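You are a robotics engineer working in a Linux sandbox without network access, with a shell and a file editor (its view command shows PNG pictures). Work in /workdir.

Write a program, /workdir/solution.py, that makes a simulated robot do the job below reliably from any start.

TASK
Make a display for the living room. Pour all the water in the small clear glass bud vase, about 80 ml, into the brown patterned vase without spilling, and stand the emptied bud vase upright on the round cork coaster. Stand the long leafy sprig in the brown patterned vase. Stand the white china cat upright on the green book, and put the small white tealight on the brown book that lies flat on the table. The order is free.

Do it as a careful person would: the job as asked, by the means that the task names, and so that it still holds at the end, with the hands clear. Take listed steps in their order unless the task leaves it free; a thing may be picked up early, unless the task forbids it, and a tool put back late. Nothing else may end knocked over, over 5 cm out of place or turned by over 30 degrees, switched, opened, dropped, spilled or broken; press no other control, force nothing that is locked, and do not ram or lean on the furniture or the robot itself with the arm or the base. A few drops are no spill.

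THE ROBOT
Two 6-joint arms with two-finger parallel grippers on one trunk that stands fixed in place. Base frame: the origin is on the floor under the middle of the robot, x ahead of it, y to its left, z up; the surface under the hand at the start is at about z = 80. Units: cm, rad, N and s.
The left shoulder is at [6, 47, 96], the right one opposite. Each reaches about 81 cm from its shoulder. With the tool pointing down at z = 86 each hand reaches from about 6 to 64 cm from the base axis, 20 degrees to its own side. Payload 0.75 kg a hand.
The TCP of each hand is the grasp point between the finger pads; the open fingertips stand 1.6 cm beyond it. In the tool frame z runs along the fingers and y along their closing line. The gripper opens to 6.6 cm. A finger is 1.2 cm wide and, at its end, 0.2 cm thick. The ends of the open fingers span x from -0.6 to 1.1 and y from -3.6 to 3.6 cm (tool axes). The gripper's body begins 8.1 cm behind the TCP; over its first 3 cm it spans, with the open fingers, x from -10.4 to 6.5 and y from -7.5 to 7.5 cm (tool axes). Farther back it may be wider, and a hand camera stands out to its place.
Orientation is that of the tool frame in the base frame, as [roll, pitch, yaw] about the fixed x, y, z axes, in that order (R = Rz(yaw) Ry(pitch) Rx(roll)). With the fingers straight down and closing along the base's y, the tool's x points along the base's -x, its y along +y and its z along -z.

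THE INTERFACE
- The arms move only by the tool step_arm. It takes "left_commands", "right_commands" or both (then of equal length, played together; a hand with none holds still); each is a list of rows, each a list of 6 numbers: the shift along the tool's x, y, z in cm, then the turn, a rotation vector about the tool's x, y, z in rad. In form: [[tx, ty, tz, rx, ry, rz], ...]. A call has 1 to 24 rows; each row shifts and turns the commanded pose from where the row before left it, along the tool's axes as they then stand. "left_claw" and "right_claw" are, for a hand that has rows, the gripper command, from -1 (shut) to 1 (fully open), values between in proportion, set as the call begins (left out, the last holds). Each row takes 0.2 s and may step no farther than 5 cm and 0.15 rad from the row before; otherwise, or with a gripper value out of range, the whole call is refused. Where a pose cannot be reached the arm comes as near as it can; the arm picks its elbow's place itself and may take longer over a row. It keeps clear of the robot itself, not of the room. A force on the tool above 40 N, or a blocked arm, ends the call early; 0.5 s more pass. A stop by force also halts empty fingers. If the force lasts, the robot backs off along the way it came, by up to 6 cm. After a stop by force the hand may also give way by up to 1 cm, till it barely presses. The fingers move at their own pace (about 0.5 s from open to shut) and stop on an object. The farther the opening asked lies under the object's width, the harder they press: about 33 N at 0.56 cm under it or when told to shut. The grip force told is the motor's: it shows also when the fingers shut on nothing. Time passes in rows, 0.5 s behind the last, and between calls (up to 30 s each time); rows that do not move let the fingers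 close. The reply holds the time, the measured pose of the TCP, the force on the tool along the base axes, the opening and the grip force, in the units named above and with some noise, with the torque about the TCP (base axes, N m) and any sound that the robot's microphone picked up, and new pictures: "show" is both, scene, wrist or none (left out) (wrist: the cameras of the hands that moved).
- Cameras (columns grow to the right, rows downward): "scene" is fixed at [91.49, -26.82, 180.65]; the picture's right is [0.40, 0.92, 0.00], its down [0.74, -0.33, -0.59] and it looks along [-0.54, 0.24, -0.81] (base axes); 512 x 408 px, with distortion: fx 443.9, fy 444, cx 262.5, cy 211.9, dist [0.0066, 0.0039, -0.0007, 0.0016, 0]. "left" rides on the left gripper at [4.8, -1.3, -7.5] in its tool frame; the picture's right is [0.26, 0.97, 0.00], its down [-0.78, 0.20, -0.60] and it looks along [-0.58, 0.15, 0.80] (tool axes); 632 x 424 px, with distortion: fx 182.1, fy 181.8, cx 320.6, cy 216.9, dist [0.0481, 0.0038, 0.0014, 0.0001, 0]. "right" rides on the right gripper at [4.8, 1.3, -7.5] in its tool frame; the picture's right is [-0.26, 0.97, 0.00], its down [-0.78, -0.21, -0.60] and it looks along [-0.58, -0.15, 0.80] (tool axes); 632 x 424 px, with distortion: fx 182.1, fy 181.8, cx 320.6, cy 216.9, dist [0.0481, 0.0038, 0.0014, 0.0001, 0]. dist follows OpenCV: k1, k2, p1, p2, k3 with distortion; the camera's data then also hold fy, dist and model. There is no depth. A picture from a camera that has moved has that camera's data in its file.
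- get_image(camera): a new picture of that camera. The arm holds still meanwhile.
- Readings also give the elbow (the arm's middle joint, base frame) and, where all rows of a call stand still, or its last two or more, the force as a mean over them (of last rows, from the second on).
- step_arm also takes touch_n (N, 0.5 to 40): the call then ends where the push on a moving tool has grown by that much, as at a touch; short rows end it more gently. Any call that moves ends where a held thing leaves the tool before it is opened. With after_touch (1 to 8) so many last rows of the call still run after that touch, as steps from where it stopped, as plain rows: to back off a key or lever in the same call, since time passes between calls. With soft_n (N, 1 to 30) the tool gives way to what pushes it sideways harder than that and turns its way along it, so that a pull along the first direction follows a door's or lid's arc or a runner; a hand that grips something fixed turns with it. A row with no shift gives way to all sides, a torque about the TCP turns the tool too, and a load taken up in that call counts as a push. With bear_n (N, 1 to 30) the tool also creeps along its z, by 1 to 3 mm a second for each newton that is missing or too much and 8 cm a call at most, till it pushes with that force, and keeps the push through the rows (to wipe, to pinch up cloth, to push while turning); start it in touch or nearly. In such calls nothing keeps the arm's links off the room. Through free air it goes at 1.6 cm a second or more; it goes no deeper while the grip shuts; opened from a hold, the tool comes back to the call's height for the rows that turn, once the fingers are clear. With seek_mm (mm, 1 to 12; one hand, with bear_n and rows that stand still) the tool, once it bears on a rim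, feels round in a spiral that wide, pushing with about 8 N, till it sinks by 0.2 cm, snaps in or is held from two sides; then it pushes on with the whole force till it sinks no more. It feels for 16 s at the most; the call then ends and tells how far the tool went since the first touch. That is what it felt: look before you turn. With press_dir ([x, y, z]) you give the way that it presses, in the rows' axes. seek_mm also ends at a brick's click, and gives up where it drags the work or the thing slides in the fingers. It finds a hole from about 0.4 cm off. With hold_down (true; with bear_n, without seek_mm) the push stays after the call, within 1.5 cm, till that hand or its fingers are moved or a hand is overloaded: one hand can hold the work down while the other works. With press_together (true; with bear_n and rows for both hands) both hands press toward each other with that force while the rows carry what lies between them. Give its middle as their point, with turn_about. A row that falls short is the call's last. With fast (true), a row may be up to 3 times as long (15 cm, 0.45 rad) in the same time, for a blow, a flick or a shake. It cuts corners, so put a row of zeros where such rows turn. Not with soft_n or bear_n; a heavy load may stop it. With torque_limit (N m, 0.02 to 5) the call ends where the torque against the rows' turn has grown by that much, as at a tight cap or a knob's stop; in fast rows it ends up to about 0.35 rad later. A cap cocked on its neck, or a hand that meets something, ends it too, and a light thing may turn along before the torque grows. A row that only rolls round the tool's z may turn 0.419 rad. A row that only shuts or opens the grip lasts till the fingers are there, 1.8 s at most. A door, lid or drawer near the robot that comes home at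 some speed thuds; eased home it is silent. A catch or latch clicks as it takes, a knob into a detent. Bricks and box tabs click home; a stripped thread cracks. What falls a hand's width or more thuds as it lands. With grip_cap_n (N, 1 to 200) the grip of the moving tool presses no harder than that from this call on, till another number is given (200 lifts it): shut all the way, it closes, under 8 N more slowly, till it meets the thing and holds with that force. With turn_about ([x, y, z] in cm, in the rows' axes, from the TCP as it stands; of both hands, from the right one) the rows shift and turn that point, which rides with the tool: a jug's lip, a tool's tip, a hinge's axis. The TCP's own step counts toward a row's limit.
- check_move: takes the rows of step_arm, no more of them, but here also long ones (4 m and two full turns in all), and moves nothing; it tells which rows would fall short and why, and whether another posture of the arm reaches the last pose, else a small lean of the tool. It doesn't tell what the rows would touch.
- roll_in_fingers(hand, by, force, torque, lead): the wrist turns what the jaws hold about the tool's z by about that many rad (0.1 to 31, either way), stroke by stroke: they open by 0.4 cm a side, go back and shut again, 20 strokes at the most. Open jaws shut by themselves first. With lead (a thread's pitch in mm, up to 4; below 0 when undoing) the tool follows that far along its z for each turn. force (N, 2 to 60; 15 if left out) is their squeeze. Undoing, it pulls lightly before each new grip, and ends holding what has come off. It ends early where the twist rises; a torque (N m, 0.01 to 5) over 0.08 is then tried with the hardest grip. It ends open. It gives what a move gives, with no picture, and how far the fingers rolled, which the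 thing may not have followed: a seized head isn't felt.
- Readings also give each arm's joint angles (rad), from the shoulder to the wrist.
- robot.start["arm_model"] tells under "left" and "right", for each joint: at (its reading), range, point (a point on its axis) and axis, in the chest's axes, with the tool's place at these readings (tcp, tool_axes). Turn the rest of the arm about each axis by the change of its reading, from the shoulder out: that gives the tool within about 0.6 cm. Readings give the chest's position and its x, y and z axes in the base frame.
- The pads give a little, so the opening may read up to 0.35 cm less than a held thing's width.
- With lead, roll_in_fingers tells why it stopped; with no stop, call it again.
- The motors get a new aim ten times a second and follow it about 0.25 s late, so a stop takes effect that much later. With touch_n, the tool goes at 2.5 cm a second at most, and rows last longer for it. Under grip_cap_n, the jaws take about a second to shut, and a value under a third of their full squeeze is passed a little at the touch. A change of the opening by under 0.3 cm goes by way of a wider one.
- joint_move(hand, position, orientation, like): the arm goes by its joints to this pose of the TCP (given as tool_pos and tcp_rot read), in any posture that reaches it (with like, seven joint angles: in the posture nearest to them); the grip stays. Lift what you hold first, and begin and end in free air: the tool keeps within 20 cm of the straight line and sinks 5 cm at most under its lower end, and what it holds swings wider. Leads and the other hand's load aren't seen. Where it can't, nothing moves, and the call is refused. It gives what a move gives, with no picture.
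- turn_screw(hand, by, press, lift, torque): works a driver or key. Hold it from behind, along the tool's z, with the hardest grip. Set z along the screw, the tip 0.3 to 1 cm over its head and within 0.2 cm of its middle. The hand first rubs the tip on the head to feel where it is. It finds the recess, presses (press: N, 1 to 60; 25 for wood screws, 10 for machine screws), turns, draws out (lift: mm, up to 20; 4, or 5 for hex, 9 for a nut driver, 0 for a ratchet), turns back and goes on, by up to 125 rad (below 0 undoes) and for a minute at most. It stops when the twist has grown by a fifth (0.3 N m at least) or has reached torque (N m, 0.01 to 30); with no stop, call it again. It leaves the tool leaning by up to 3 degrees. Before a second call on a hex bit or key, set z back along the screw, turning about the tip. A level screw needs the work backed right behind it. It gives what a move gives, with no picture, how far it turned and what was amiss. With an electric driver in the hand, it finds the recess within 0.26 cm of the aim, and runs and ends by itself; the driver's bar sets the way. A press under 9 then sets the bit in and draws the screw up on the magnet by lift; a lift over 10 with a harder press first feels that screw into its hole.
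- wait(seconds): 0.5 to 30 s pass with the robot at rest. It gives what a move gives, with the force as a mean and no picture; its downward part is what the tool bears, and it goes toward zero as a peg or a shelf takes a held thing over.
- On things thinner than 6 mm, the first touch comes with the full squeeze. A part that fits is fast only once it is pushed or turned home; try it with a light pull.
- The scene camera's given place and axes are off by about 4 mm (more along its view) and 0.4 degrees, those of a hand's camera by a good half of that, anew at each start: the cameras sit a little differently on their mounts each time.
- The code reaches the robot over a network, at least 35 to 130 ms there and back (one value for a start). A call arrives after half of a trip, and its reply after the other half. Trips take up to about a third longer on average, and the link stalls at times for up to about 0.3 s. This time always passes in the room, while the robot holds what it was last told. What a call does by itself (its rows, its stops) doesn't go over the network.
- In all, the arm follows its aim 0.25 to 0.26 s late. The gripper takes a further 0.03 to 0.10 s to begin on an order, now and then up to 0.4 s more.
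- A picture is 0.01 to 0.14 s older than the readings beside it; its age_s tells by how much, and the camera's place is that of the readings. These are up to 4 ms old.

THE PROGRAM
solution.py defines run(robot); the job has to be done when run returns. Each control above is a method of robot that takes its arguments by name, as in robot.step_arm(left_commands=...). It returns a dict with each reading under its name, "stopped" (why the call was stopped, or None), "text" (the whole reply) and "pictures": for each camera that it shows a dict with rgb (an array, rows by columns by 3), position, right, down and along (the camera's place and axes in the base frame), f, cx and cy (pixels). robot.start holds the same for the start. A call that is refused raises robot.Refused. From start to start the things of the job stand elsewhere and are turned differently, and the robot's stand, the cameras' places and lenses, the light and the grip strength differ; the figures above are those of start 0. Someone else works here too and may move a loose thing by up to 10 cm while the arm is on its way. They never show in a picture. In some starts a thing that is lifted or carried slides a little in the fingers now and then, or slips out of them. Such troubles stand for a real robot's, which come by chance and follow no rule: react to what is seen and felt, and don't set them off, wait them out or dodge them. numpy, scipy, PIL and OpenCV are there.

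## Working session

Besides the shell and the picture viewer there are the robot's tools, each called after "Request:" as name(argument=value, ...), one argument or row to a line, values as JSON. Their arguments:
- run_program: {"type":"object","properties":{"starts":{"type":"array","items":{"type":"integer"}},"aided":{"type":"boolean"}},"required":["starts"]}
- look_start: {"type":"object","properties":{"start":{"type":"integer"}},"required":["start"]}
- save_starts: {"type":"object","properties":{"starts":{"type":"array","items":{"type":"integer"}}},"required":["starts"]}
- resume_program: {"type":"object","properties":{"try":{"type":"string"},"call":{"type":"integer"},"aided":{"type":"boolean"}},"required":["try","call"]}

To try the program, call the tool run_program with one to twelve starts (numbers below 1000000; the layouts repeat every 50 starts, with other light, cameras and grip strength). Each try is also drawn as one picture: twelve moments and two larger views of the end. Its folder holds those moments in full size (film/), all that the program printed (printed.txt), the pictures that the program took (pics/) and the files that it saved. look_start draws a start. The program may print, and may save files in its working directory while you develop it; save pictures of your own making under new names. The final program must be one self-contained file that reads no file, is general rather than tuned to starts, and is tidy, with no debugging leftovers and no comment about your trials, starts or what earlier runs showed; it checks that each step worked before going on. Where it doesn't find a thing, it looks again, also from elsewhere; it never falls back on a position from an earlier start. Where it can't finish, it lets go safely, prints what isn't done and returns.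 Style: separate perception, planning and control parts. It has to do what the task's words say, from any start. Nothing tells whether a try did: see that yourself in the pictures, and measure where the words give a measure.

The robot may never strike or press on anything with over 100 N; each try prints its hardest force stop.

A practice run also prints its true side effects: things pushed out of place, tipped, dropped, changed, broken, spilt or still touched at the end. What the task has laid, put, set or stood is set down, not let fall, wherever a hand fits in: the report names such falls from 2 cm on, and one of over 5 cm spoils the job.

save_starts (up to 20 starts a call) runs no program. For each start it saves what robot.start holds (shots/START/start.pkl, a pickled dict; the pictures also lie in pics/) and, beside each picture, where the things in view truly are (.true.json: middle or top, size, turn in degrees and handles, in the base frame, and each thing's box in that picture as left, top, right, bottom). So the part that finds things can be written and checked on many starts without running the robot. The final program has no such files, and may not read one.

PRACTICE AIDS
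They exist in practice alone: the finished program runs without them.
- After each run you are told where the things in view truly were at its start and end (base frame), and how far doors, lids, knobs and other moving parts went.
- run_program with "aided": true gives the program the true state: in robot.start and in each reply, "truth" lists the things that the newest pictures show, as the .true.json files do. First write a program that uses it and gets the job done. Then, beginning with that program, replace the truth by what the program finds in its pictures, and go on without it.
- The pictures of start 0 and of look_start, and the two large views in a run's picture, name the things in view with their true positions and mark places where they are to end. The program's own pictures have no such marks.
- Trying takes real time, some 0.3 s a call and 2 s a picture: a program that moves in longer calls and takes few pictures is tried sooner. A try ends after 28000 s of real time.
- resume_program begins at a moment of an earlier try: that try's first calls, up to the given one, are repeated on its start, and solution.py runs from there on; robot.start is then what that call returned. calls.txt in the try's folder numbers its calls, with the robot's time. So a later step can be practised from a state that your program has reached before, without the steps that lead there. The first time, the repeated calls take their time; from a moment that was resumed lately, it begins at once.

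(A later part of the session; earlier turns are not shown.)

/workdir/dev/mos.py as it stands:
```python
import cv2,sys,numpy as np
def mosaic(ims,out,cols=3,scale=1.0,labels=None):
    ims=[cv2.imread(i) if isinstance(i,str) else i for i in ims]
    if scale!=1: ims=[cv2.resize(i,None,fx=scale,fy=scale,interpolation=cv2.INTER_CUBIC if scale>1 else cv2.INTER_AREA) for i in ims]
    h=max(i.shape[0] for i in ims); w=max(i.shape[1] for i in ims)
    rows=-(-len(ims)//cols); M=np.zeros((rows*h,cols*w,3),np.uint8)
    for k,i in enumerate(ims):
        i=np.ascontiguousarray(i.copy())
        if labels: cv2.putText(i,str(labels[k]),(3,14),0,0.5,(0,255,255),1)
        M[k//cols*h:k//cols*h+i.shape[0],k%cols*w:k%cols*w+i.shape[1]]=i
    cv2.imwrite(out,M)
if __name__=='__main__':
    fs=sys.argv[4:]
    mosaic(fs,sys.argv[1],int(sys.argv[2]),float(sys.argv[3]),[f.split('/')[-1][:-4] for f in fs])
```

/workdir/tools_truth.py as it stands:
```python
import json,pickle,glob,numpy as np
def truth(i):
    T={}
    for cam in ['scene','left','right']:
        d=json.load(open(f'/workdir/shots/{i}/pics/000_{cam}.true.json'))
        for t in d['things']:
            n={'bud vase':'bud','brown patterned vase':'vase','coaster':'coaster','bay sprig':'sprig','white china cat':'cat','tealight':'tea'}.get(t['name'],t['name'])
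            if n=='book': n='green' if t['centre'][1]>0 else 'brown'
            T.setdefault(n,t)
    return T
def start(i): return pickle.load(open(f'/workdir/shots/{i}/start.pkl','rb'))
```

```bash
cd /workdir; cat dev/harness.py dev/tr.py dev/logs.py dev/fake.py dev/lib.py; ls runs
```

```text
# ---------------- development harness ----------------
import pickle, time, copy, traceback
np.set_printoptions(precision=2, suppress=True, linewidth=200)
cv2.setNumThreads(1)
LOG = dict(calls=[], obs=[], survey=[], trace=[])
NOW = dict(truth={}, n=0, t=0.0)
def say(*a):
    LOG['trace'].append(f"[{NOW['n']} {NOW['t']:.0f}s] " + ' '.join(str(x) for x in a))
def pack(v):
    d = dict(v.__dict__); d['horizon'] = d['free'] = d['pyramids'] = None; return d
def state(w):
    return dict(things={n: tuple(p) for n, p in w.things.items()}, loads={s: (l.name, tuple(l.pose), tuple(l.origin)) for s, l in w.loads.items()},
                missing=set(w.missing), planted=w.planted)
def wrap(cls, name, before=None, after=None):
    inner = getattr(cls, name)
    def outer(self, *a, **k):
        token = before(self, *a, **k) if before else None
        result = inner(self, *a, **k)
        if after: after(self, token, result, *a, **k)
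        return result
    setattr(cls, name, outer)
def _called(self, token, reply, name, **k):
    NOW['n'] += 1; NOW['t'] = reply.get('t', NOW['t'])
    for t in reply.get('truth', []) or []:
        n = t['name']
        if n == 'book': n = 'green book' if t['centre'][1] > 0 else 'brown book'
        NOW['truth'][n] = dict(t, call=NOW['n'])
    LOG['calls'].append((name, k, {a: b for a, b in reply.items() if a not in ('pictures',)}, {s: (a.wanted, a.aim) for s, a in self.arms.items()}))
    if NOW['n'] > 520: raise RuntimeError('too many calls')
    if reply.get('stopped'): say('STOPPED', reply['stopped'])
    if 'heard' in reply.get('text', ''): say('HEARD', reply['text'][reply['text'].index('heard'):][:80].replace('\n', ' '))
    if 'out of reach' in reply.get('text', ''): say('OUT OF REACH')
wrap(Rig, 'call', after=_called)
SC = []
wrap(Matcher, 'resting', after=lambda s, t, r, pose, pull=0.0: pull and SC.append(f'{s.name[:5]} {r.score:.2f}/{r.shown:.1f}/{apart(s.name, pose, r.pose):.1f}'))
wrap(Matcher, 'held', after=lambda s, t, r, pose, pivot: SC.append(f'HELD {s.name[:5]} {r.score:.2f}/{r.shown:.1f}/{apart(s.name, pose, r.pose):.1f} d={(pose.inverse() * r.pose).position} r={np.degrees(to_rotvec((pose.inverse() * r.pose).axes))}'))
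wrap(Matcher, 'search', after=lambda s, t, r, *a, **k: SC.append(f'SEARCH {s.name[:7]} {r.score:.2f}/{r.shown:.1f} at {r.pose.position}'))
def _obs_after(self, token, result, views, focus):
    LOG['obs'].append(dict(n=NOW['n'], views=[pack(v) for v in views], before=token, after=state(self), focus=focus, truth=copy.deepcopy(NOW['truth']), shift=result))
    say(f'obs#{len(LOG["obs"]) - 1}', focus, f'shift {result:.2f} missing {self.missing or ""}\n      ', ' | '.join(SC)); SC.clear()
wrap(World, 'observe', before=lambda s, *a: state(s), after=_obs_after)
def _search_after(self, token, result, name, views, reach=np.inf):
    if reach is not np.inf or LOG['survey']:
        LOG['obs'].append(dict(n=NOW['n'], views=[pack(v) for v in views], before=token, after=state(self), focus=('search', name), truth=copy.deepcopy(NOW['truth']), shift=reach))
    say('search', name, result, ' | '.join(SC)); SC.clear()
wrap(World, 'search', before=lambda s, *a, **k: state(s), after=_search_after)
def _learn_after(self, token, result, views):
    LOG.update(survey=[pack(v) for v in views], woods=self.woods, values=self.calibration.values, bare=self.bare, truth0=copy.deepcopy(NOW['truth']), state0=state(self))
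wrap(World, 'learn', after=_learn_after)
wrap(Calibration, 'fit', after=lambda s, t, r, v: say('calibration', r, np.degrees(s.values[6:12]), np.degrees(s.values[23:29])))
wrap(World, 'water_line', after=lambda s, t, r, v: say(f'water line {r:.2f}'))
def _leaves(s, t, r, views):
    LOG['obs'].append(dict(n=NOW['n'], views=[pack(v) for v in views], before=state(s), after=state(s), focus=('leaves',), truth=copy.deepcopy(NOW['truth']), shift=r))
    say(f'leaves {r:.2f}')
wrap(World, 'leaves_over_vase', after=_leaves)
def _show(a):
    return [getattr(x, '__name__', getattr(x, 'side', x)) if not isinstance(x, (Load, np.ndarray)) else '.' for x in a]
for _name in ('survey', 'take', 'pick', 'lift', 'line_up', 'set_down', 'let_go', 'move', 'pour', 'tip', 'plant', 'recover', 'finish', 'review'):
    wrap(Job, _name, before=(lambda n: lambda s, *a, **k: say('>>', n, *_show(a)))(_name))
wrap(Job, 'watch', after=lambda s, t, r, side, *a, **k: r or say('no watch', side))
wrap(Job, 'reach_for', after=lambda s, t, r, arm, load, press: say('reach_for', r, 'opening', arm.opening, 'q', arm.joints))
_attempt = Job.attempt
def attempt(self, action, *arguments):
    def traced(*a):
        try: action(*a)
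        except Trouble as e:
            say('TROUBLE', e, '@', ' < '.join(f.name for f in traceback.extract_tb(e.__traceback__)[::-1] if f.name not in ('outer', 'traced'))); raise
    return _attempt(self, traced, *arguments)
Job.attempt = attempt
_run = run
def run(robot):
    for t in robot.start.get('truth', []) or []:
        NOW['truth'][t['name'] if t['name'] != 'book' else 'green book' if t['centre'][1] > 0 else 'brown book'] = dict(t, call=0)
    try:
        _run(robot)
    except Exception:
        say('CRASH', traceback.format_exc()); print(traceback.format_exc()[-600:])
    say('cpu', round(time.process_time()))
    pickle.dump(LOG, open('log.pkl', 'wb')); open('trace.txt', 'w').write('\n'.join(LOG['trace']) + '\n')
import sys,re
# compact trace: only focus things and oddities
def compact(run,lo=0,hi=10**6):
    lines=open(f'/workdir/runs/{run}/trace.txt').read().split('\n'); out=[]; i=0
    while i<len(lines):
        l=lines[i]; i+=1; m=re.match(r'\[(\d+) ',l)
        if not m: out.append(l[:200]) if l.strip() else None; continue
        n=int(m.group(1))
        if ' obs#' in l:
            det=lines[i].strip().split(' | '); i+=1; foc=[f[:5] for f in re.findall(r"'([a-z ]+)'",l)]
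            keep=[d for d in det if d.startswith('HELD') or d.replace('SEARCH ','')[:5].split(' ')[0] in [f.split(' ')[0] for f in foc]]
            l=re.sub(r"[()']| missing $",'',l)+' :: '+' | '.join(re.sub(r' +',' ',k) for k in keep)
        if any(k in l for k in ('>> take','>> line_up','>> let_go','>> lift','>> set_down','>> survey')) or (' search ' in l and n<60): continue
        if lo<=n<=hi: out.append(re.sub(r'\(the readings.*one|; the commanded pose is now the measured one|np.float64|np.int64','',l)[:230])
    return out
if __name__=='__main__':
    print('\n'.join(compact(sys.argv[1],*map(int,sys.argv[2:]))))
from lib import *
import copy
def read(run):
    L=pickle.load(open(f'/workdir/runs/{run}/log.pkl','rb')); cal=Calibration(); cal.values=L['values']; L['cal']=cal; return L
def world_at(L,st):
    w=World(L['cal']); w.woods=L['woods']; w.bare=L['bare']
    w.things={n:Pose(*p) for n,p in st['things'].items()}; w.loads={s:Load(n,Pose(*p),Pose(*o)) for s,(n,p,o) in st['loads'].items()}
    w.missing=set(st['missing']); w.planted=st['planted']; return w
def views_of(L,o): return [L['cal'].correct(unpack(d)) for d in (o['views'] if isinstance(o,dict) else o)]
def gamma(im,g=0.75): return (255*(im/255.)**g).astype(np.uint8)
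def draw(w,v,names=None,scale=1):
    im=cv2.resize(gamma(v.rgb),None,fx=scale,fy=scale,interpolation=cv2.INTER_CUBIC)
    for n in names or list(w.things)+[l.name for l in w.loads.values()]:
        p=w.pose_of(n,v.joints); eyes=p.inverse().place(v.position)
        for m in outline(n,eyes,0.1):
            if m.tangents is None: continue
            pts=p.place(m.points[0] if m.points.ndim==3 else m.points)
            for u in v.project(pts):
                if np.abs(u).max()<2000: cv2.circle(im,tuple(np.rint((u+0.5)*scale-0.5).astype(int).tolist()),0 if scale<2 else 1,(255,0,255),-1)
    return im
if __name__=='__main__':
    L=read(sys.argv[1]); ims=[]
    srcs=sys.argv[3].split(',') if len(sys.argv)>3 else CAMERAS
    for k in sys.argv[2].split(','):
        o=L['obs'][int(k)]; w=world_at(L,o['after'])
        for v in views_of(L,o):
            if v.source in srcs:
                im=draw(w,v,[] if len(sys.argv)>5 else None) if len(sys.argv)<=5 else gamma(v.rgb); cv2.putText(im,f'{k} {v.source} {o["focus"]}',(5,18),0,0.5,(255,255,0),1); ims.append(im[...,::-1])
    mosaic(ims,'/workdir/view/a.png',int(sys.argv[4]) if len(sys.argv)>4 else 3)
# kinematic stand-in for the robot with mocked perception, to catch programming errors before a try
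from lib import *
import lib, json, os, traceback
def free_inverse(ch,p,A,near):
    g=lib.__dict__; lo,hi,sw=g['JOINT_LOW'],g['JOINT_HIGH'],g['STRAIGHT_WRIST']
    g['JOINT_LOW'],g['JOINT_HIGH'],g['STRAIGHT_WRIST']=lo-0.11,hi+0.11,0
    qs=[ch.inverse(p,A,b) for b in (1.,-1.)]
    g['JOINT_LOW'],g['JOINT_HIGH'],g['STRAIGHT_WRIST']=lo,hi,sw
    return min(qs,key=lambda q:np.nan_to_num(np.abs(q-near).sum(),nan=np.inf))
WIDTH={'cat':3.85,'tealight':3.65,'bud vase':1.6,'sprig':0.44}
class Fake:
    class Refused(Exception): pass
    def __init__(s,i,seed=None):
        s.start=saved_start(i); s.r=dict(s.start); s.q={k:from_reading(k,s.r[k+'_joint angles']) for k in SIDES}
        s.q={k:q-Arm(None,k).lag(q)[0] for k,q in s.q.items()}
        s.n=s.p=0; s.W=saved_world(i); s.held={}; s.low=(9,''); s.rng=np.random.default_rng(seed); s.move=None if seed is None else s.rng.choice(list(HANDLING)+['vase','coaster'])
        s.notes=[]; s.act={}
    def real(s,k):
        a=Arm(None,k); a.payload=HANDLING[s.held[k][0]].mass if k in s.held else 0
        sag,fr=a.lag(s.q[k]); s.act[k]=np.clip(s.act.get(k,s.q[k]+sag),s.q[k]+sag-fr,s.q[k]+sag+fr); return s.act[k]
    def tool(s,k): return Pose(*NOMINAL[k].forward(s.real(k)))
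    def out(s,text=''):
        s.n+=1
        for k in SIDES: s.r[k+'_joint angles']=to_reading(k,s.real(k))
        s.r['stopped']=None; s.r['text']=text; return dict(s.r)
    def joint_move(s,hand,position,orientation,like): s.q[hand]=from_reading(hand,like); return s.out()
    def wait(s,seconds): s.r['t']+=seconds; return s.out()
    def get_image(s,camera): s.p+=1; return {'pictures':s.start['pictures']}
    def disturb(s,side):
        if s.move is None or any(n==s.move for n,_ in s.held.values()): return
        p=s.W[s.move]; mid=p.place(surface(s.move)).mean(0)
        if norm(s.tool(side).position-mid)<(22 if s.move=='vase' else 14):
            for _ in range(50):
                new=p.shifted(s.rng.uniform(5,10)*heading(np.array(s.rng.uniform(0,6.3)))); pts=new.place(surface(s.move))
                if pts[:,0].min()>27 and all(obstacle(n,o).distance(pts).min()>2 for n,o in s.W.items() if n!=s.move):
                    s.W[s.move]=new; s.notes.append(f'moved {s.move} {(new.position-p.position)[:2]}'); break
            s.move=None
    def step_arm(s,**k):
        for side in SIDES:
            if side+'_claw' in k:
                o=3.3*(k[side+'_claw']+1); t=s.tool(side)
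                if side in s.held and o>WIDTH[s.held[side][0]]+0.2: s.held.pop(side)
                if o<0.1:
                    for n,w in WIDTH.items():
                        pts=s.W[n].place(np.linspace(0,{'sprig':19,'bud vase':12,'cat':9,'tealight':1}[n],40)[:,None]*UP)
                        if norm(pts-t.place([0.37,0,0.8])).min()<1.5: o=w; s.held[side]=(n,t.inverse()*s.W[n])
                s.r[side+'_opening']=o
            for row in k.get(side+'_commands',[]):
                assert norm(np.array(row[:3]))<=5 and norm(np.array(row[3:]))<=0.15
                p,A=NOMINAL[side].forward(s.q[side]); q=free_inverse(NOMINAL[side],p+A@row[:3],A@from_rotvec(row[3:]),s.q[side])
                if not np.isfinite(q).all(): s.notes.append(f'!!! unreachable row {s.q[side]}'); return s.out('out of reach')
                if np.abs(q-s.q[side]).max()>0.5: s.notes.append(f'!!! jump {s.q[side]} {q}')
                s.q[side]=q; s.r['t']+=0.2; s.real(side)
                if side in s.held: s.W[s.held[side][0]]=s.tool(side)*s.held[side][1]
                for n,o in s.W.items():
                    if all(n!=h for h,_ in s.held.values()):
                        c=Space(NOMINAL[side],{n:obstacle(n,o)},6,(),(n,)).clearance(s.real(side))[0]
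                        s.low=min(s.low,(round(float(c),2),n))
            if side+'_commands' in k: s.disturb(side)
        s.r['t']+=0.6
        return s.out()
def mock(f):
    Calibration.fit=lambda s,v:True
    Rig.look=lambda s,c:(setattr(f,'p',f.p+1),type('V',(),dict(joints=s.joints,source=c)))[1]
    def learn(s,views):
        s.things=dict(f.W); s.missing=set(); g=level_grid((32,66),(-40,20),2.0,TABLE).reshape(-1,3)
        s.bare=g[np.min([obstacle(n,p).distance(g+0.3*UP) for n,p in f.W.items()],0)>4]
    def search(s,name,views,reach=np.inf): s.things[name]=f.W[name]; s.missing.discard(name); return True
    def follow(s,name,views,measure):
        p=f.W[name]
        if name!='sprig': p=standing(at_height(p.position,s.things[name].position[2]),bearing(p.axes[:,0]))
        s.things[name]=p
    def follow_load(s,side,views): s.loads[side].pose=s.tool(side,views[-1].joints).inverse()*f.W[s.loads[side].name]
    World.learn,World.search,World.follow,World.follow_load=learn,search,follow,follow_load
    World.water_line=lambda s,v:0.0; World.leaves_over_vase=lambda s,v:1.0
PICK=Job.pick
if __name__=='__main__':
    for a in sys.argv[1:]:
        i,_,seed=a.partition(':'); f=Fake(int(i),int(seed) if seed else None); mock(f); t=time.process_time()
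        picks=[]; Job.pick=lambda s,n,u,*a_: (lambda r:(picks.append(n[0]+r[0].upper()+('*' if u.__name__ in ('offer','to_middle') else '')),r)[1])(PICK(s,n,u,*a_))
        try: run(f)
        except Exception: traceback.print_exc()
        W=f.W; off=[round(float(norm((W[a_].position-W[b].position)[:2])),1) for a_,b in list(GOALS.items())+[('sprig','vase')]]
        print(a,'calls',f.n,'pics',f.p,'t',round(f.r['t']),'cpu',round(time.process_time()-t),'low',f.low,'off',off,*picks,f.notes[:4],flush=True)
import sys,glob,os
sys.path.insert(0,'/workdir/dev'); sys.path.insert(0,'/workdir')
for _f in sorted(glob.glob('/workdir/src/*.py'))+['/workdir/dev/base_dev.py']:
    exec(compile(open(_f).read(),_f,'exec'))
from mos import mosaic
from tools_truth import start as saved_start
003_start0
004_start0
004_start2
004_start3
004_start5
005_start3
005_start9
006_start3
006_start9
007_start3
007_start9
008_start3
008_start9
009_start5
009_start9
010_start0
010_start1
010_start11
010_start13
010_start15
010_start16
010_start2
010_start3
010_start4
010_start6
010_start7
010_start8
011_start0
011_start1
012_start0
012_start10
012_start13
012_start19
012_start2
012_start24
012_start28
012_start3
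012_start32
012_start36
012_start5
012_start7
```

```bash
cd /workdir; cat dev/base_dev.py dev/s1.py; python3 dev/tr.py 012_start36
```

```text
import pickle,time
np.set_printoptions(precision=2,suppress=True,linewidth=200)
cv2.setNumThreads(1)
NAMES={'bud vase':'bud vase','brown patterned vase':'vase','coaster':'coaster','bay sprig':'sprig','white china cat':'cat','tealight':'tealight'}
def raw_truth(items):
    T={}
    for t in items:
        n=NAMES.get(t['name'],t['name'])
        if n=='book': n='green book' if t['centre'][1]>0 else 'brown book'
        T[n]=t
    return T
def poses_of(T):
    W={}
    for n,t in T.items():
        if not (n=='sprig' or n in BOOKS or n in ROUND or n=='cat'): continue
        c=np.array(t['centre'],float); yaw=np.radians(t.get('yaw',0))
        if n=='sprig':
            R=turn(2,yaw)@turn(0,np.pi/2); W[n]=Pose(at_height(c,80.35)-18*R[:,2]-0.1*R[:,0],R)
        elif n in BOOKS or n in ROUND or n=='cat': W[n]=standing(at_height(c,t['foot_top_z'][0]),yaw)
    return W
def saved_world(i):
    import json
    T={}
    for cam in ('left','right','scene'): T.update(raw_truth(json.load(open(f'/workdir/shots/{i}/pics/000_{cam}.true.json'))['things']))
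    return poses_of(T)
def obstacles_of(W,skip=()):
    O={'table':block((20,130),(-100,100),(0,80)),'stand':block((-20,20),(-60,60),(0,83.5)),'far':block((78,130),(-100,100),(0,108))}
    for s in SIDES: O[s]=Column(at_height(NOMINAL[s].shoulder,80),[(0,9),(12,8),(20,6)])
    for n,p in W.items():
        if n not in skip: O[n]=obstacle(n,p)
    return O
def pack(v): return dict(v.__dict__)
def unpack(d):
    v=View.__new__(View); v.__dict__.update(d); return v
from logs import *
import glob
for run in sorted(os.path.basename(p) for pat in sys.argv[1:] for p in glob.glob(f'/workdir/runs/{pat}_start*')):
    L=read(run); C=L['calls']
    for i,(name,k,r,_) in enumerate(C):
        for side in SIDES:
            if k.get(side+'_claw')==-1.0 and C[i-1][2][side+'_opening']<2.3:
                o=[o for o in L['obs'] if o['n']<=i][-1]; w=world_at(L,o['after'])
                if 'sprig' not in w.things: continue
                sp=w.things['sprig']; ch=L['cal'].chains[side]; out=[]
                for rr in (C[i-1][2],r):
                    q=from_reading(side,rr[side+'_joint angles']); t=Pose(*ch.forward(q))
                    tips=t.place(np.concatenate([finger_section(1.6,rr[side+'_opening'],s) for s in (-1,1)])); out.append(tips[:,2].min()-80)
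                d=sp.axes[:,2]; across=np.cross(d,UP); mid=t.place([0.37,0,1.6])[0]-sp.position
                print(run,i+1,side,'open',r[side+'_opening'],'along %.1f off %.2f'%(mid@d,mid@across),'lean %.0f tip %.0f'%(np.degrees(np.arcsin(t.axes[:,2]@d)),np.degrees(np.arcsin(t.axes[2,1]))),'low',np.array(out),'F',C[i-1][2][side+'_contact_force'],'q2 %.2f'%q[2], sp.position[:2])
[53 130s] calibration True [-0.04  0.3   0.17  0.16  0.94  0.82] [-0.77  0.03 -0.36  2.17  0.72 -2.24]
[53 130s] >> move cat
[53 130s] >> pick cat to_goal cat_grasps
[58 168s] obs#0 cat, shift 0.15 :: cat 0.40/1.8/0.2
[62 170s] obs#1 cat, shift 0.19 :: cat 0.39/1.6/0.2
[64 174s] reach_for True opening 3.85 q [-0.75  0.76  1.03  0.17  1.06 -0.59]
[70 182s] obs#2 cat, green book shift 0.67 :: HELD cat 0.17/1.6/0.7 d=[-0.31 0.57 0.07] r=[2.86 2.21 0. ] | green 0.59/1.2/0.0
[80 194s] obs#3 cat, shift 0.59 :: cat 0.21/2.0/0.6 | SEARCH cat 0.23/2.0 at [38.79 25.87 82.4 ]
[82 203s] >> move tealight
[82 203s] >> pick tealight to_goal tealight_grasps
[88 213s] obs#4 tealight, shift 0.06 :: teali 0.69/1.9/0.1
[94 217s] obs#5 tealight, shift 0.06 :: teali 0.64/1.5/0.1
[96 221s] reach_for True opening 3.64 q [ 1.01  0.93  0.89 -0.    1.12 -0.02]
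[103 235s] obs#6 tealight, brown book shift 0.71 :: HELD teali 0.55/0.7/0.7 d=[ 0.02 -0.02 -0.71] r=[-2.76 -1.5 0. ] | brown 0.49/0.9/0.3
[112 246s] obs#7 tealight, shift 0.10 :: teali 0.71/1.3/0.1
[115 253s] >> pour
[115 253s] >> pick bud vase pour_and_place bud_grasps
[121 264s] obs#8 bud vase, shift 0.45 :: bud v 0.44/2.6/0.5
[127 268s] obs#9 bud vase, shift 0.10 :: bud v 0.43/2.3/0.1
[129 272s] reach_for True opening 1.42 q [ 0.35  0.39  2.21  0.   -0.79 -0.02]
[135 279s] obs#10 bud vase, vase shift 0.31 :: HELD bud v 0.38/1.2/0.3 d=[ 0.03 0.28 -0.13] r=[1.55 0.05 0. ] | vase 0.59/1.9/0.0
[135 279s] >> tip right ((0.8121850061386402), (-1))
[140 283s] obs#11 bud vase, vase shift 0.57 :: HELD bud v 0.46/1.3/0.6 d=[-0.34 -0. 0.46] r=[ 0. 1.25 -0. ] | vase 0.66/1.7/0.0
[150 306s] obs#12 bud vase, vase shift 0.46 :: HELD bud v 0.40/1.2/0.5 d=[ 0.35 0.23 -0.19] r=[ 1.55 -1.25 -0. ] | vase 0.63/1.8/0.0
[150 306s] water line 0.29
[151 309s] >> move bud vase
[155 314s] obs#13 bud vase, coaster shift 0.74 :: HELD bud v 0.43/0.9/0.6 d=[ 0.11 -0.57 -0.01] r=[-3.76 -0.65 -0. ] | coast 0.31/0.6/0.7 | SEARCH coaster 0.32/0.6 at [ 37.43 -29.07 80. ]
[165 326s] obs#14 bud vase, shift 0.14 :: bud v 0.44/2.0/0.1
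[167 333s] >> plant
[167 333s] >> pick sprig offer stem_end_grasps
[174 347s] obs#15 sprig, shift 0.09 :: sprig 0.49/0.7/0.1
[180 351s] obs#16 sprig, shift 0.27 :: sprig 0.51/0.7/0.3
[182 355s] reach_for False opening 0.0 q [-0.56  1.14  0.65 -0.35  0.66 -1.77]
[187 359s] obs#17 sprig, shift 2.22 :: sprig 0.18/0.7/0.3 | SEARCH sprig 0.50/0.9 at [66.99 6.53 80.35]
[188 364s] TROUBLE no grasp on the sprig is within reach @ pick < take < plant
[188 364s] >> recover
[189 366s] >> review
[195 376s] obs#18  shift 0.00 :: 
[195 376s] >> plant
[195 376s] >> pick sprig offer stem_end_grasps
[195 376s] TROUBLE no grasp on the sprig is within reach @ pick < take < plant
[195 376s] >> recover
[195 376s] >> review
[198 376s] obs#19  shift 0.00 :: 
[198 376s] >> plant
[198 376s] >> pick sprig offer stem_end_grasps
[198 376s] TROUBLE no grasp on the sprig is within reach @ pick < take < plant
[198 376s] >> recover
[198 376s] >> review
[201 376s] obs#20  shift 0.00 :: 
[201 376s] >> plant
[201 376s] >> pick sprig offer stem_end_grasps
[201 376s] TROUBLE no grasp on the sprig is within reach @ pick < take < plant
[201 376s] >> recover
[201 376s] >> review
[204 376s] obs#21  shift 0.00 :: 
[204 376s] >> review
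[207 376s] obs#22  shift 0.00 :: 
[207 376s] >> finish
[207 376s] cpu 62
```

View /workdir/start0/pics/000_scene.png

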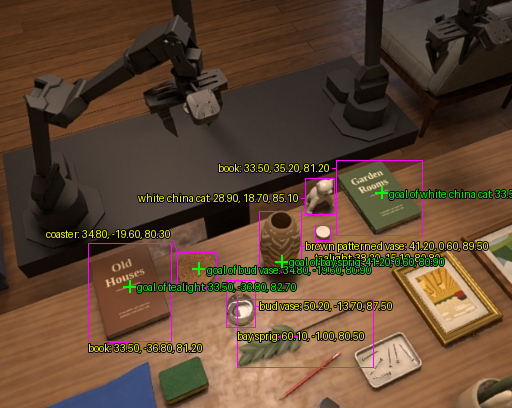

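```bash
cd /workdir; python3 dev/tr.py 012_start5 | sed -n '/>> plant/,$p' | head -60; echo ------; python3 dev/tr.py 012_start32 | sed -n '/>> plant/,$p' | head -60
```

```text
[244 420s] >> plant
[244 420s] >> pick sprig offer stem_end_grasps
[252 437s] obs#27 sprig, shift 0.08 missing {cat} :: sprig 0.44/0.8/0.1 | cat 0.09/0.6/0.2 | SEARCH cat 0.17/0.4 at [36.74 29.47 82.4 ]
[258 441s] obs#28 sprig, shift 0.13 missing {cat} :: sprig 0.46/0.9/0.1 | cat 0.09/0.6/0.3 | SEARCH cat 0.17/0.3 at [36.82 29.49 82.4 ]
[260 446s] reach_for True opening 0.43 q [-0.5   1.11  0.62 -0.22  0.89 -2.  ]
[267 462s] obs#29 sprig, shift 0.69 missing {cat} :: HELD sprig 0.38/1.1/0.7 d=[ 0.1 -0.43 -0.26] r=[ 0.32 -0.32 0. ] | cat 0.22/0.7/0.2
[267 462s] >> pick sprig insertion offered_stem_grasps ('right',)
[267 462s] TROUBLE no grasp on the sprig is within reach @ pick < take < plant
[267 462s] >> recover
[272 473s] obs#30 sprig, shift 0.56 missing {cat} :: HELD sprig 0.48/0.8/0.6 d=[-0.01 -0.02 0.29] r=[0.67 0.35 0. ] | cat 0.16/0.7/0.3 | SEARCH cat 0.18/0.6 at [38.56 29.37 82.4 ]
[280 483s] obs#31 sprig, shift 0.14 missing {cat} :: cat 0.17/0.7/0.2 | sprig 0.48/0.9/0.1
[281 486s] >> review
[287 497s] obs#32  shift 0.00 missing {cat} :: cat 0.27/1.3/0.2
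[290 497s] search cat False SEARCH cat 0.27/1.3 at [39.35 30.75 82.4 ]
[303 514s] search cat True SEARCH cat 0.36/4.2 at [39.67 30.57 82.4 ]
[303 514s] >> plant
[303 514s] >> pick sprig offer stem_end_grasps
[310 531s] obs#35 sprig, shift 0.11 missing {cat} :: cat 0.09/0.6/0.3 | SEARCH cat 0.17/0.3 at [36.81 29.48 82.4 ] | sprig 0.44/0.9/0.1
[316 535s] obs#36 sprig, shift 0.04 missing {cat} :: cat 0.10/0.6/0.4 | SEARCH cat 0.17/0.3 at [36.83 29.49 82.4 ] | sprig 0.45/0.9/0.0
[318 540s] reach_for True opening 0.43 q [-0.5   1.12  0.62 -0.21  0.89 -2.01]
[325 556s] obs#37 sprig, shift 0.58 missing {cat} :: HELD sprig 0.37/1.1/0.6 d=[ 0.15 -0.43 -0.23] r=[ 0.16 -0.35 0. ] | cat 0.21/0.7/0.3
[325 556s] >> pick sprig insertion offered_stem_grasps ('right',)
[325 556s] TROUBLE no grasp on the sprig is within reach @ pick < take < plant
[325 556s] >> recover
[330 568s] obs#38 sprig, shift 0.43 missing {cat} :: HELD sprig 0.48/0.8/0.4 d=[-0.01 -0.1 -0.02] r=[0.51 0.16 0. ] | cat 0.15/0.7/0.3 | SEARCH cat 0.18/0.6 at [38.6 29.36 82.4 ]
[340 580s] obs#39 sprig, shift 0.19 missing {cat} :: cat 0.16/0.7/0.3 | SEARCH cat 0.20/0.6 at [38.57 29.37 82.4 ] | sprig 0.47/0.9/0.2
[341 583s] >> review
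[347 593s] obs#40  shift 0.00 missing {cat} :: cat 0.27/1.3/0.3
[350 593s] search cat False SEARCH cat 0.27/1.3 at [39.35 30.75 82.4 ]
[364 612s] search cat True SEARCH cat 0.36/4.2 at [39.66 30.57 82.4 ]
[364 612s] >> plant
[364 612s] >> pick sprig offer stem_end_grasps
[371 630s] obs#43 sprig, shift 0.22 missing {cat} :: cat 0.08/0.6/0.3 | SEARCH cat 0.17/0.4 at [36.7 29.46 82.4 ] | sprig 0.46/1.0/0.2
[377 634s] obs#44 sprig, shift 0.11 missing {cat} :: cat 0.09/0.5/0.3 | SEARCH cat 0.16/0.3 at [37.32 29.45 82.4 ] | sprig 0.46/1.0/0.1
[379 638s] reach_for False opening 0.0 q [-0.5   1.09  0.67 -0.21  0.86 -2.02]
[384 642s] obs#45 sprig, shift 0.65 missing {cat} :: cat 0.10/0.6/0.4 | SEARCH cat 0.17/0.4 at [36.78 29.46 82.4 ] | sprig 0.46/1.2/0.6
[389 650s] obs#46 sprig, shift 0.09 missing {cat} :: cat 0.10/0.6/0.3 | SEARCH cat 0.12/0.5 at [37.02 29.45 82.4 ] | sprig 0.47/1.1/0.1
[395 654s] obs#47 sprig, shift 0.16 missing {cat} :: cat 0.11/0.6/0.4 | SEARCH cat 0.14/0.5 at [37.06 29.5 82.4 ] | sprig 0.45/1.0/0.2
[397 659s] reach_for False opening 0.0 q [-0.55  1.12  0.61 -0.02  0.85  1.  ]
[402 662s] obs#48 sprig, shift 0.98 missing {cat} :: cat 0.11/0.6/0.3 | SEARCH cat 0.13/0.3 at [40.13 25.11 82.4 ] | sprig 0.46/1.2/1.0
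[407 670s] obs#49 sprig, shift 0.29 missing {cat} :: cat 0.10/0.6/0.4 | SEARCH cat 0.17/0.3 at [36.83 29.49 82.4 ] | sprig 0.47/1.1/0.3
[409 674s] STOPPED stopped in row 1 (left hand): the force on the tool passed its limit at 40 N 
[409 674s] TROUBLE the left arm was stopped: stopped in row 1 (left hand): the force on the tool passed its limit at 40 N  @ send < settle < reach_for < pick < take < plant
[409 674s] >> recover
[411 678s] >> review
[418 691s] obs#50  shift 0.00 missing {cat} :: cat 0.27/1.3/0.3
[421 691s] search cat False SEARCH cat 0.27/1.3 at [39.35 30.75 82.4 ]
[435 710s] search cat True SEARCH cat 0.36/4.2 at [39.66 30.57 82.4 ]
[435 710s] >> plant
[435 710s] >> pick sprig offer stem_end_grasps
[443 728s] obs#53 sprig, shift 0.13 missing {cat} :: cat 0.09/0.6/0.4 | SEARCH cat 0.16/0.4 at [36.78 29.45 82.4 ] | sprig 0.44/0.8/0.1
[449 732s] obs#54 sprig, shift 0.04 missing {cat} :: cat 0.10/0.5/0.4 | SEARCH cat 0.16/0.3 at [36.76 29.47 82.4 ] | sprig 0.45/0.9/0.0
[451 736s] reach_for False opening 0.01 q [-0.5   1.11  0.65 -0.17  0.78 -2.  ]
[456 740s] obs#55 sprig, shift 0.98 missing {cat} :: cat 0.10/0.5/0.3 | SEARCH cat 0.16/0.4 at [36.83 29.47 82.4 ] | sprig 0.45/0.9/1.0
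[457 744s] TROUBLE no grasp on the sprig is within reach @ pick < take < plant
[457 744s] >> recover
[458 747s] >> review
[464 757s] obs#56  shift 0.00 missing {cat} :: cat 0.27/1.3/0.3
[467 757s] search cat False SEARCH cat 0.27/1.3 at [39.38 30.75 82.4 ]
[480 775s] search cat True SEARCH cat 0.36/4.1 at [39.66 30.62 82.4 ]
------
[164 324s] >> plant
[164 324s] >> pick sprig offer stem_end_grasps
[171 337s] obs#15 sprig, shift 0.09 missing {cat} :: sprig 0.38/0.8/0.1 | cat 0.12/0.3/0.4 | SEARCH cat 0.14/0.1 at [30.83 28.86 82.4 ]
[175 340s] obs#16 sprig, shift 0.18 missing {cat} :: sprig 0.39/0.9/0.2 | cat 0.12/0.3/0.2 | SEARCH cat 0.18/0.1 at [32.84 28.12 82.4 ]
[177 344s] reach_for True opening 0.45 q [-0.54  0.98  0.84 -0.    1.05  1.14]
[183 356s] obs#17 sprig, shift 0.83 missing {cat} :: HELD sprig 0.34/1.0/0.8 d=[-0.03 -0.06 -0.11] r=[-1.34 -0.35 -0. ] | cat 0.24/0.7/0.1
[183 356s] >> pick sprig insertion offered_stem_grasps ('right',)
[183 356s] TROUBLE no grasp on the sprig is within reach @ pick < take < plant
[183 356s] >> recover
[188 364s] obs#18 sprig, shift 0.34 missing {cat} :: HELD sprig 0.40/0.8/0.3 d=[ 0.21 -0.14 0.13] r=[-0.32 0.16 -0. ] | cat 0.18/0.3/0.2
[196 374s] obs#19 sprig, shift 0.30 missing {cat} :: cat 0.19/0.2/0.1 | sprig 0.47/1.1/0.3
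[197 376s] >> review
[204 386s] obs#20  shift 0.00 :: 
[204 386s] >> plant
[204 386s] >> pick sprig offer stem_end_grasps
[211 400s] obs#21 sprig, shift 0.15 :: sprig 0.39/0.8/0.2
[217 404s] obs#22 sprig, shift 0.13 :: sprig 0.38/0.9/0.1
[219 408s] reach_for True opening 0.43 q [-0.54  0.98  0.82  0.01  1.06  1.13]
[220 409s] STOPPED stopped in row 4 (left hand): the held thing left the tool
[220 409s] TROUBLE the left arm was stopped: stopped in row 4 (left hand): the held thing left the tool @ send < follow < slide < lift < pick < take < plant
[220 409s] >> recover
[223 414s] >> review
[229 425s] obs#23  shift 0.00 :: 
[229 425s] >> plant
[229 425s] >> pick sprig insertion stem_grasps
[236 440s] obs#24 sprig, shift 0.18 :: sprig 0.45/1.1/0.2
[242 443s] obs#25 sprig, shift 0.13 :: sprig 0.40/0.9/0.1
[244 447s] reach_for True opening 0.44 q [ 0.6   1.12  0.77  0.76  0.64 -1.69]
[253 467s] obs#26 sprig, vase shift 0.73 :: HELD sprig 0.29/1.3/0.7 d=[ 0.02 -0.06 -0.24] r=[-1.15 -0.32 0. ] | vase 0.69/1.6/0.1
[257 469s] obs#27 sprig, vase shift 0.15 :: HELD sprig 0.28/1.3/0.1 d=[ 0.03 -0.05 0.04] r=[-0.16 0.16 -0. ] | vase 0.68/1.6/0.0
[264 476s] obs#28 sprig, shift 0.33 :: HELD sprig 0.28/1.0/0.3 d=[-0.07 -0.03 0.17] r=[0.19 0.48 0. ]
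[271 496s] >> review
[274 496s] obs#29  shift 0.00 :: 
[274 496s] leaves 0.43
[274 496s] >> finish
[274 496s] cpu 66
```

```bash
cd /workdir/dev; export OMP_NUM_THREADS=1 OPENBLAS_NUM_THREADS=1; python3 s1.py 012 011 010; python3 -c "
from lib import *
s=saved_start(0)
for j in s['arm_model']['right']['joints'] if 'joints' in s['arm_model']['right'] else [s['arm_model']['right']]: print(j)
"
```

```text
{'at': [1.04091, 0.33772, 0.0, 0.61977, 0.0007, 2.19144, 1.03917], 'range': [[-3.05433, 3.05433], [-1.81514, 1.22173], [0.0, 0.0], [0.03491, 3.10669], [-3.05433, 3.05433], [-1.8326, 2.19911], [-3.05433, 3.05433]], 'point': [[6.0, -47.0, -4.8], [6.0, -47.0, 0.0], [6.0, -47.0, 0.0], [13.86, -33.58, 26.33], [22.13, -19.46, 37.84], [26.26, -12.41, 43.6], [26.22, -12.47, 33.13]], 'axis': [[0.0, 0.0, 1.0], [-0.8628, 0.5055, 0.0], [0.0, 0.0, 0.0], [-0.8628, 0.5055, 0.0], [0.4133, 0.7056, 0.5756], [-0.8631, 0.5051, 0.0006], [-0.0042, -0.006, -1.0]], 'slides': [False, False, False, False, False, False, False], 'tcp': [26.19, -12.53, 23.63], 'tool_axes': [[-1.0, -0.0014, 0.0034], [-0.0014, 1.0, -0.006], [-0.0034, -0.006, -1.0]]}Traceback (most recent call last):
  File "/workdir/dev/s1.py", line 4, in <module>
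    L=read(run); C=L['calls']
  File "/workdir/dev/logs.py", line 4, in read
    L=pickle.load(open(f'/workdir/runs/{run}/log.pkl','rb')); cal=Calibration(); cal.values=L['values']; L['cal']=cal; return L
                                                                                            ~^^^^^^^^^^
TypeError: tuple indices must be integers or slices, not str
```

```bash
cd /workdir/dev; export OMP_NUM_THREADS=1 OPENBLAS_NUM_THREADS=1; python3 s1.py 012 011; cd ..; python3 dev/tr.py 012_start13 | sed -n '/>> plant/,$p' | sed 's/| cat.*//; s/missing {cat}//' | head -70
```

```text
011_start0 165 right open 0.44 along 17.0 off -0.23 lean -40 tip -20 low [-0.16  0.09] F [-20.0, -14.5, 8.7] q2 0.69 [60.64 17.18]
011_start1 185 right open 0.43 along 16.9 off -0.15 lean -40 tip -11 low [-0.01  0.1 ] F [-0.1, -1.2, 6.5] q2 0.67 [60.3  12.24]
012_start0 185 right open 0.41 along 17.1 off -0.38 lean -41 tip -21 low [0.19 0.25] F [-1.3, -3.8, 8.9] q2 0.69 [60.55 16.92]
012_start10 253 left open 0.43 along 2.9 off -0.31 lean 11 tip -16 low [0.06 0.16] F [14.5, -10.9, 11.0] q2 0.69 [59.5  12.17]
012_start10 295 left open 0.42 along 2.8 off -0.07 lean 11 tip -21 low [0.1  0.18] F [-16.8, 11.3, 8.0] q2 0.85 [59.87 12.21]
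012_start13 179 right open 0.47 along 17.1 off -0.15 lean -40 tip -10 low [0.08 0.03] F [-12.2, -8.8, 7.9] q2 0.76 [59.68 12.38]
012_start13 218 right open 0.47 along 17.2 off -0.39 lean -35 tip 10 low [0.21 0.13] F [-27.2, -16.6, 8.4] q2 0.59 [60.07 12.53]
012_start13 262 left open 0.47 along 2.8 off -0.06 lean 5 tip -5 low [0.03 0.11] F [13.3, -8.2, 12.7] q2 0.89 [55.6  16.58]
012_start19 236 left open 0.44 along 2.5 off -0.09 lean 10 tip -15 low [-0.02 -0.06] F [-4.8, 5.0, 11.0] q2 0.65 [59.83 12.03]
012_start2 197 left open 0.46 along 2.5 off -0.25 lean 15 tip -20 low [-0.05  0.07] F [-11.0, 7.9, 11.8] q2 0.62 [59.74  7.51]
012_start24 201 right open 0.49 along 16.7 off -0.04 lean -51 tip -0 low [ 0.05 -0.02] F [-22.6, -10.6, 6.7] q2 0.79 [60.08  7.1 ]
012_start28 175 right open 0.45 along 16.8 off -0.02 lean -30 tip 25 low [0.1  0.25] F [-13.8, -11.4, 10.4] q2 0.68 [60.37 16.99]
012_start3 271 right open 0.46 along 16.8 off -0.10 lean -31 tip 5 low [0.08 0.1 ] F [-7.4, -4.0, 6.1] q2 0.67 [59.82  7.36]
012_start32 177 left open 0.45 along 2.5 off -0.23 lean 10 tip 15 low [-0.1  -0.04] F [-2.8, 1.8, 10.5] q2 0.84 [60.74 16.92]
012_start32 219 left open 0.43 along 2.7 off -0.34 lean 10 tip 16 low [-0.2   0.06] F [4.6, -2.7, 10.0] q2 0.82 [60.69 16.92]
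012_start32 244 right open 0.44 along 17.0 off -0.17 lean -45 tip -25 low [0.08 0.18] F [-5.8, -4.4, 10.0] q2 0.77 [61.06 16.95]
012_start36 182 left open 0.0 along 2.8 off -0.04 lean 30 tip -30 low [0.06 0.02] F [-13.3, 8.8, 9.9] q2 0.65 [64.78  6.66]
012_start5 260 left open 0.43 along 2.6 off -0.18 lean 20 tip -25 low [0.09 0.18] F [15.0, -9.2, 14.4] q2 0.62 [65.7  12.19]
012_start5 318 left open 0.43 along 2.9 off -0.28 lean 20 tip -25 low [0.05 0.12] F [11.5, -4.8, 14.6] q2 0.62 [65.73 12.24]
012_start5 379 left open 0.0 along 2.7 off 0.06 lean 20 tip -25 low [-0.04  0.42] F [11.6, -4.3, 16.3] q2 0.67 [65.76 12.33]
012_start5 397 left open 0.0 along 2.9 off -0.26 lean 15 tip 31 low [0.03 0.38] F [-11.2, 8.0, 13.5] q2 0.61 [66.42 12.38]
012_start5 451 left open 0.01 along 2.7 off -0.01 lean 20 tip -30 low [0.05 0.15] F [6.8, -2.7, 9.4] q2 0.65 [67.25 12.07]
012_start7 244 left open 0.42 along 2.5 off -0.32 lean 10 tip -21 low [-0.08  0.04] F [-15.2, 11.3, 9.0] q2 0.80 [60.12 11.91]
[164 335s] >> plant
[164 335s] >> pick sprig insertion stem_grasps
[171 347s] obs#15 sprig, shift 0.55  :: sprig 0.44/0.8/0.6 
[177 352s] obs#16 sprig, shift 0.13  :: sprig 0.41/0.8/0.1 
[179 357s] reach_for True opening 0.47 q [ 0.52  1.08  0.76  0.68  0.87 -1.39]
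[180 359s] TROUBLE the sprig has slipped out of the fingers @ check_grip < lift < pick < take < plant
[180 359s] >> recover
[181 361s] HEARD heard: thud
[182 363s] >> review
[189 374s] obs#17  shift 0.00  :: cat 0.26/1.4/0.1
[192 374s] search cat False SEARCH cat 0.27/1.4 at [33.13 30.11 82.4 ]
[205 395s] search cat True SEARCH cat 0.35/4.4 at [33.2 30.1 82.4]
[205 395s] >> plant
[205 395s] >> pick sprig insertion stem_grasps
[212 411s] obs#20 sprig, shift 0.57  :: cat 0.16/0.6/0.3 | SEARCH cat 0.26/0.4 at [38.87 36.33 82.4 ] | sprig 0.46/1.1/0.6
[216 414s] obs#21 sprig, shift 0.18  :: cat 0.16/0.6/0.2 | SEARCH cat 0.26/0.4 at [38.83 36.34 82.4 ] | sprig 0.48/0.9/0.2
[218 419s] reach_for True opening 0.47 q [0.52 1.16 0.59 0.53 0.97 1.88]
[220 423s] STOPPED stopped in row 4 (right hand): the force on the tool passed its limit at 40 N 
[220 423s] TROUBLE the left arm was stopped: stopped in row 4 (right hand): the force on the tool passed its limit at 40 N  @ send < follow < go < watch < plant
[220 423s] >> recover
[221 426s] STOPPED stopped in row 10 (right hand): the held thing left the tool
[221 426s] HEARD heard: thud, thud stops so far: 1, the hardest at 40 N stopped in row 10 (right 
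[221 426s] TROUBLE the right arm was stopped: stopped in row 10 (right hand): the held thing left the tool @ send < follow < back_off < recover
[221 426s] >> recover
[223 428s] >> review
[231 442s] obs#22  shift 14.01  :: cat 0.27/1.4/0.1
[234 442s] search cat False SEARCH cat 0.27/1.4 at [33.13 30.11 82.4 ]
[247 464s] search cat True SEARCH cat 0.35/4.3 at [33.19 30.13 82.4 ]
[247 464s] >> plant
[247 464s] >> pick sprig offer stem_end_grasps
[254 479s] obs#25 sprig, shift 0.00 :: sprig 0.44/0.7/0.0
[260 483s] obs#26 sprig, shift 0.21 :: sprig 0.44/0.6/0.2
[262 488s] reach_for True opening 0.47 q [-0.55  0.94  0.89 -0.1   1.18 -2.12]
[269 504s] obs#27 sprig, shift 1.01  :: HELD sprig 0.42/0.7/1.0 d=[ 0.08 0.03 -0.03] r=[-1.5 0.32 0. ] 
[269 504s] >> pick sprig insertion offered_stem_grasps ('right',)
[274 510s] obs#28 sprig, shift 0.58  :: HELD sprig 0.33/0.7/0.6 d=[-0.16 0.03 0.19] r=[ 0.83 0.67 -0. ] 
[278 512s] obs#29 sprig, shift 0.60  :: HELD sprig 0.34/0.7/0.6 d=[ 0.08 -0.17 -0.13] r=[ 0.13 -0.96 0. ] 
[280 516s] reach_for True opening 0.5 q [ 1.03  0.34  1.38 -0.17  0.87  0.05]
[291 538s] obs#30 sprig, vase shift 0.42  :: HELD sprig 0.38/1.4/0.4 d=[-0.2 0.27 -0.26] r=[ 0.16 0.48 -0. ] | vase 0.69/1.7/0.0 
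[296 543s] obs#31 sprig, shift 0.54  :: HELD sprig 0.38/1.2/0.5 d=[ 0.21 -0.49 -0.08] r=[-1.18 -0.83 -0. ] 
[304 564s] >> move cat
[307 564s] search cat False SEARCH cat 0.27/1.4 at [33.11 30.12 82.4 ]
[321 586s] search cat True SEARCH cat 0.35/4.4 at [33.15 30.09 82.4 ]
[321 586s] >> pick cat to_goal cat_grasps
[326 593s] obs#34 cat, shift 0.33 :: cat 0.28/1.8/0.3 | SEARCH cat 0.28/1.8 at [33.12 30.22 82.4 ]
[330 596s] obs#35 cat, shift 0.08 :: cat 0.27/1.6/0.1 | SEARCH cat 0.26/1.6 at [33.11 30.19 82.4 ]
[332 601s] reach_for True opening 3.86 q [-0.53  0.03  2.06 -0.07  1.04 -0.06]
[337 604s] obs#36 cat, green book shift 0.22 :: HELD cat 0.32/1.4/0.2 d=[0.04 0.14 0.06] r=[0.95 0.95 0. ] | green 0.55/1.0/0.1
[345 614s] obs#37 cat, shift 0.42 :: cat 0.28/1.9/0.4 | SEARCH cat 0.28/1.9 at [32.95 30.13 82.4 ]
[347 621s] >> review
[350 621s] obs#38  shift 0.00 :: 
[350 621s] leaves 0.51
[350 621s] >> finish
[350 621s] cpu 77
```

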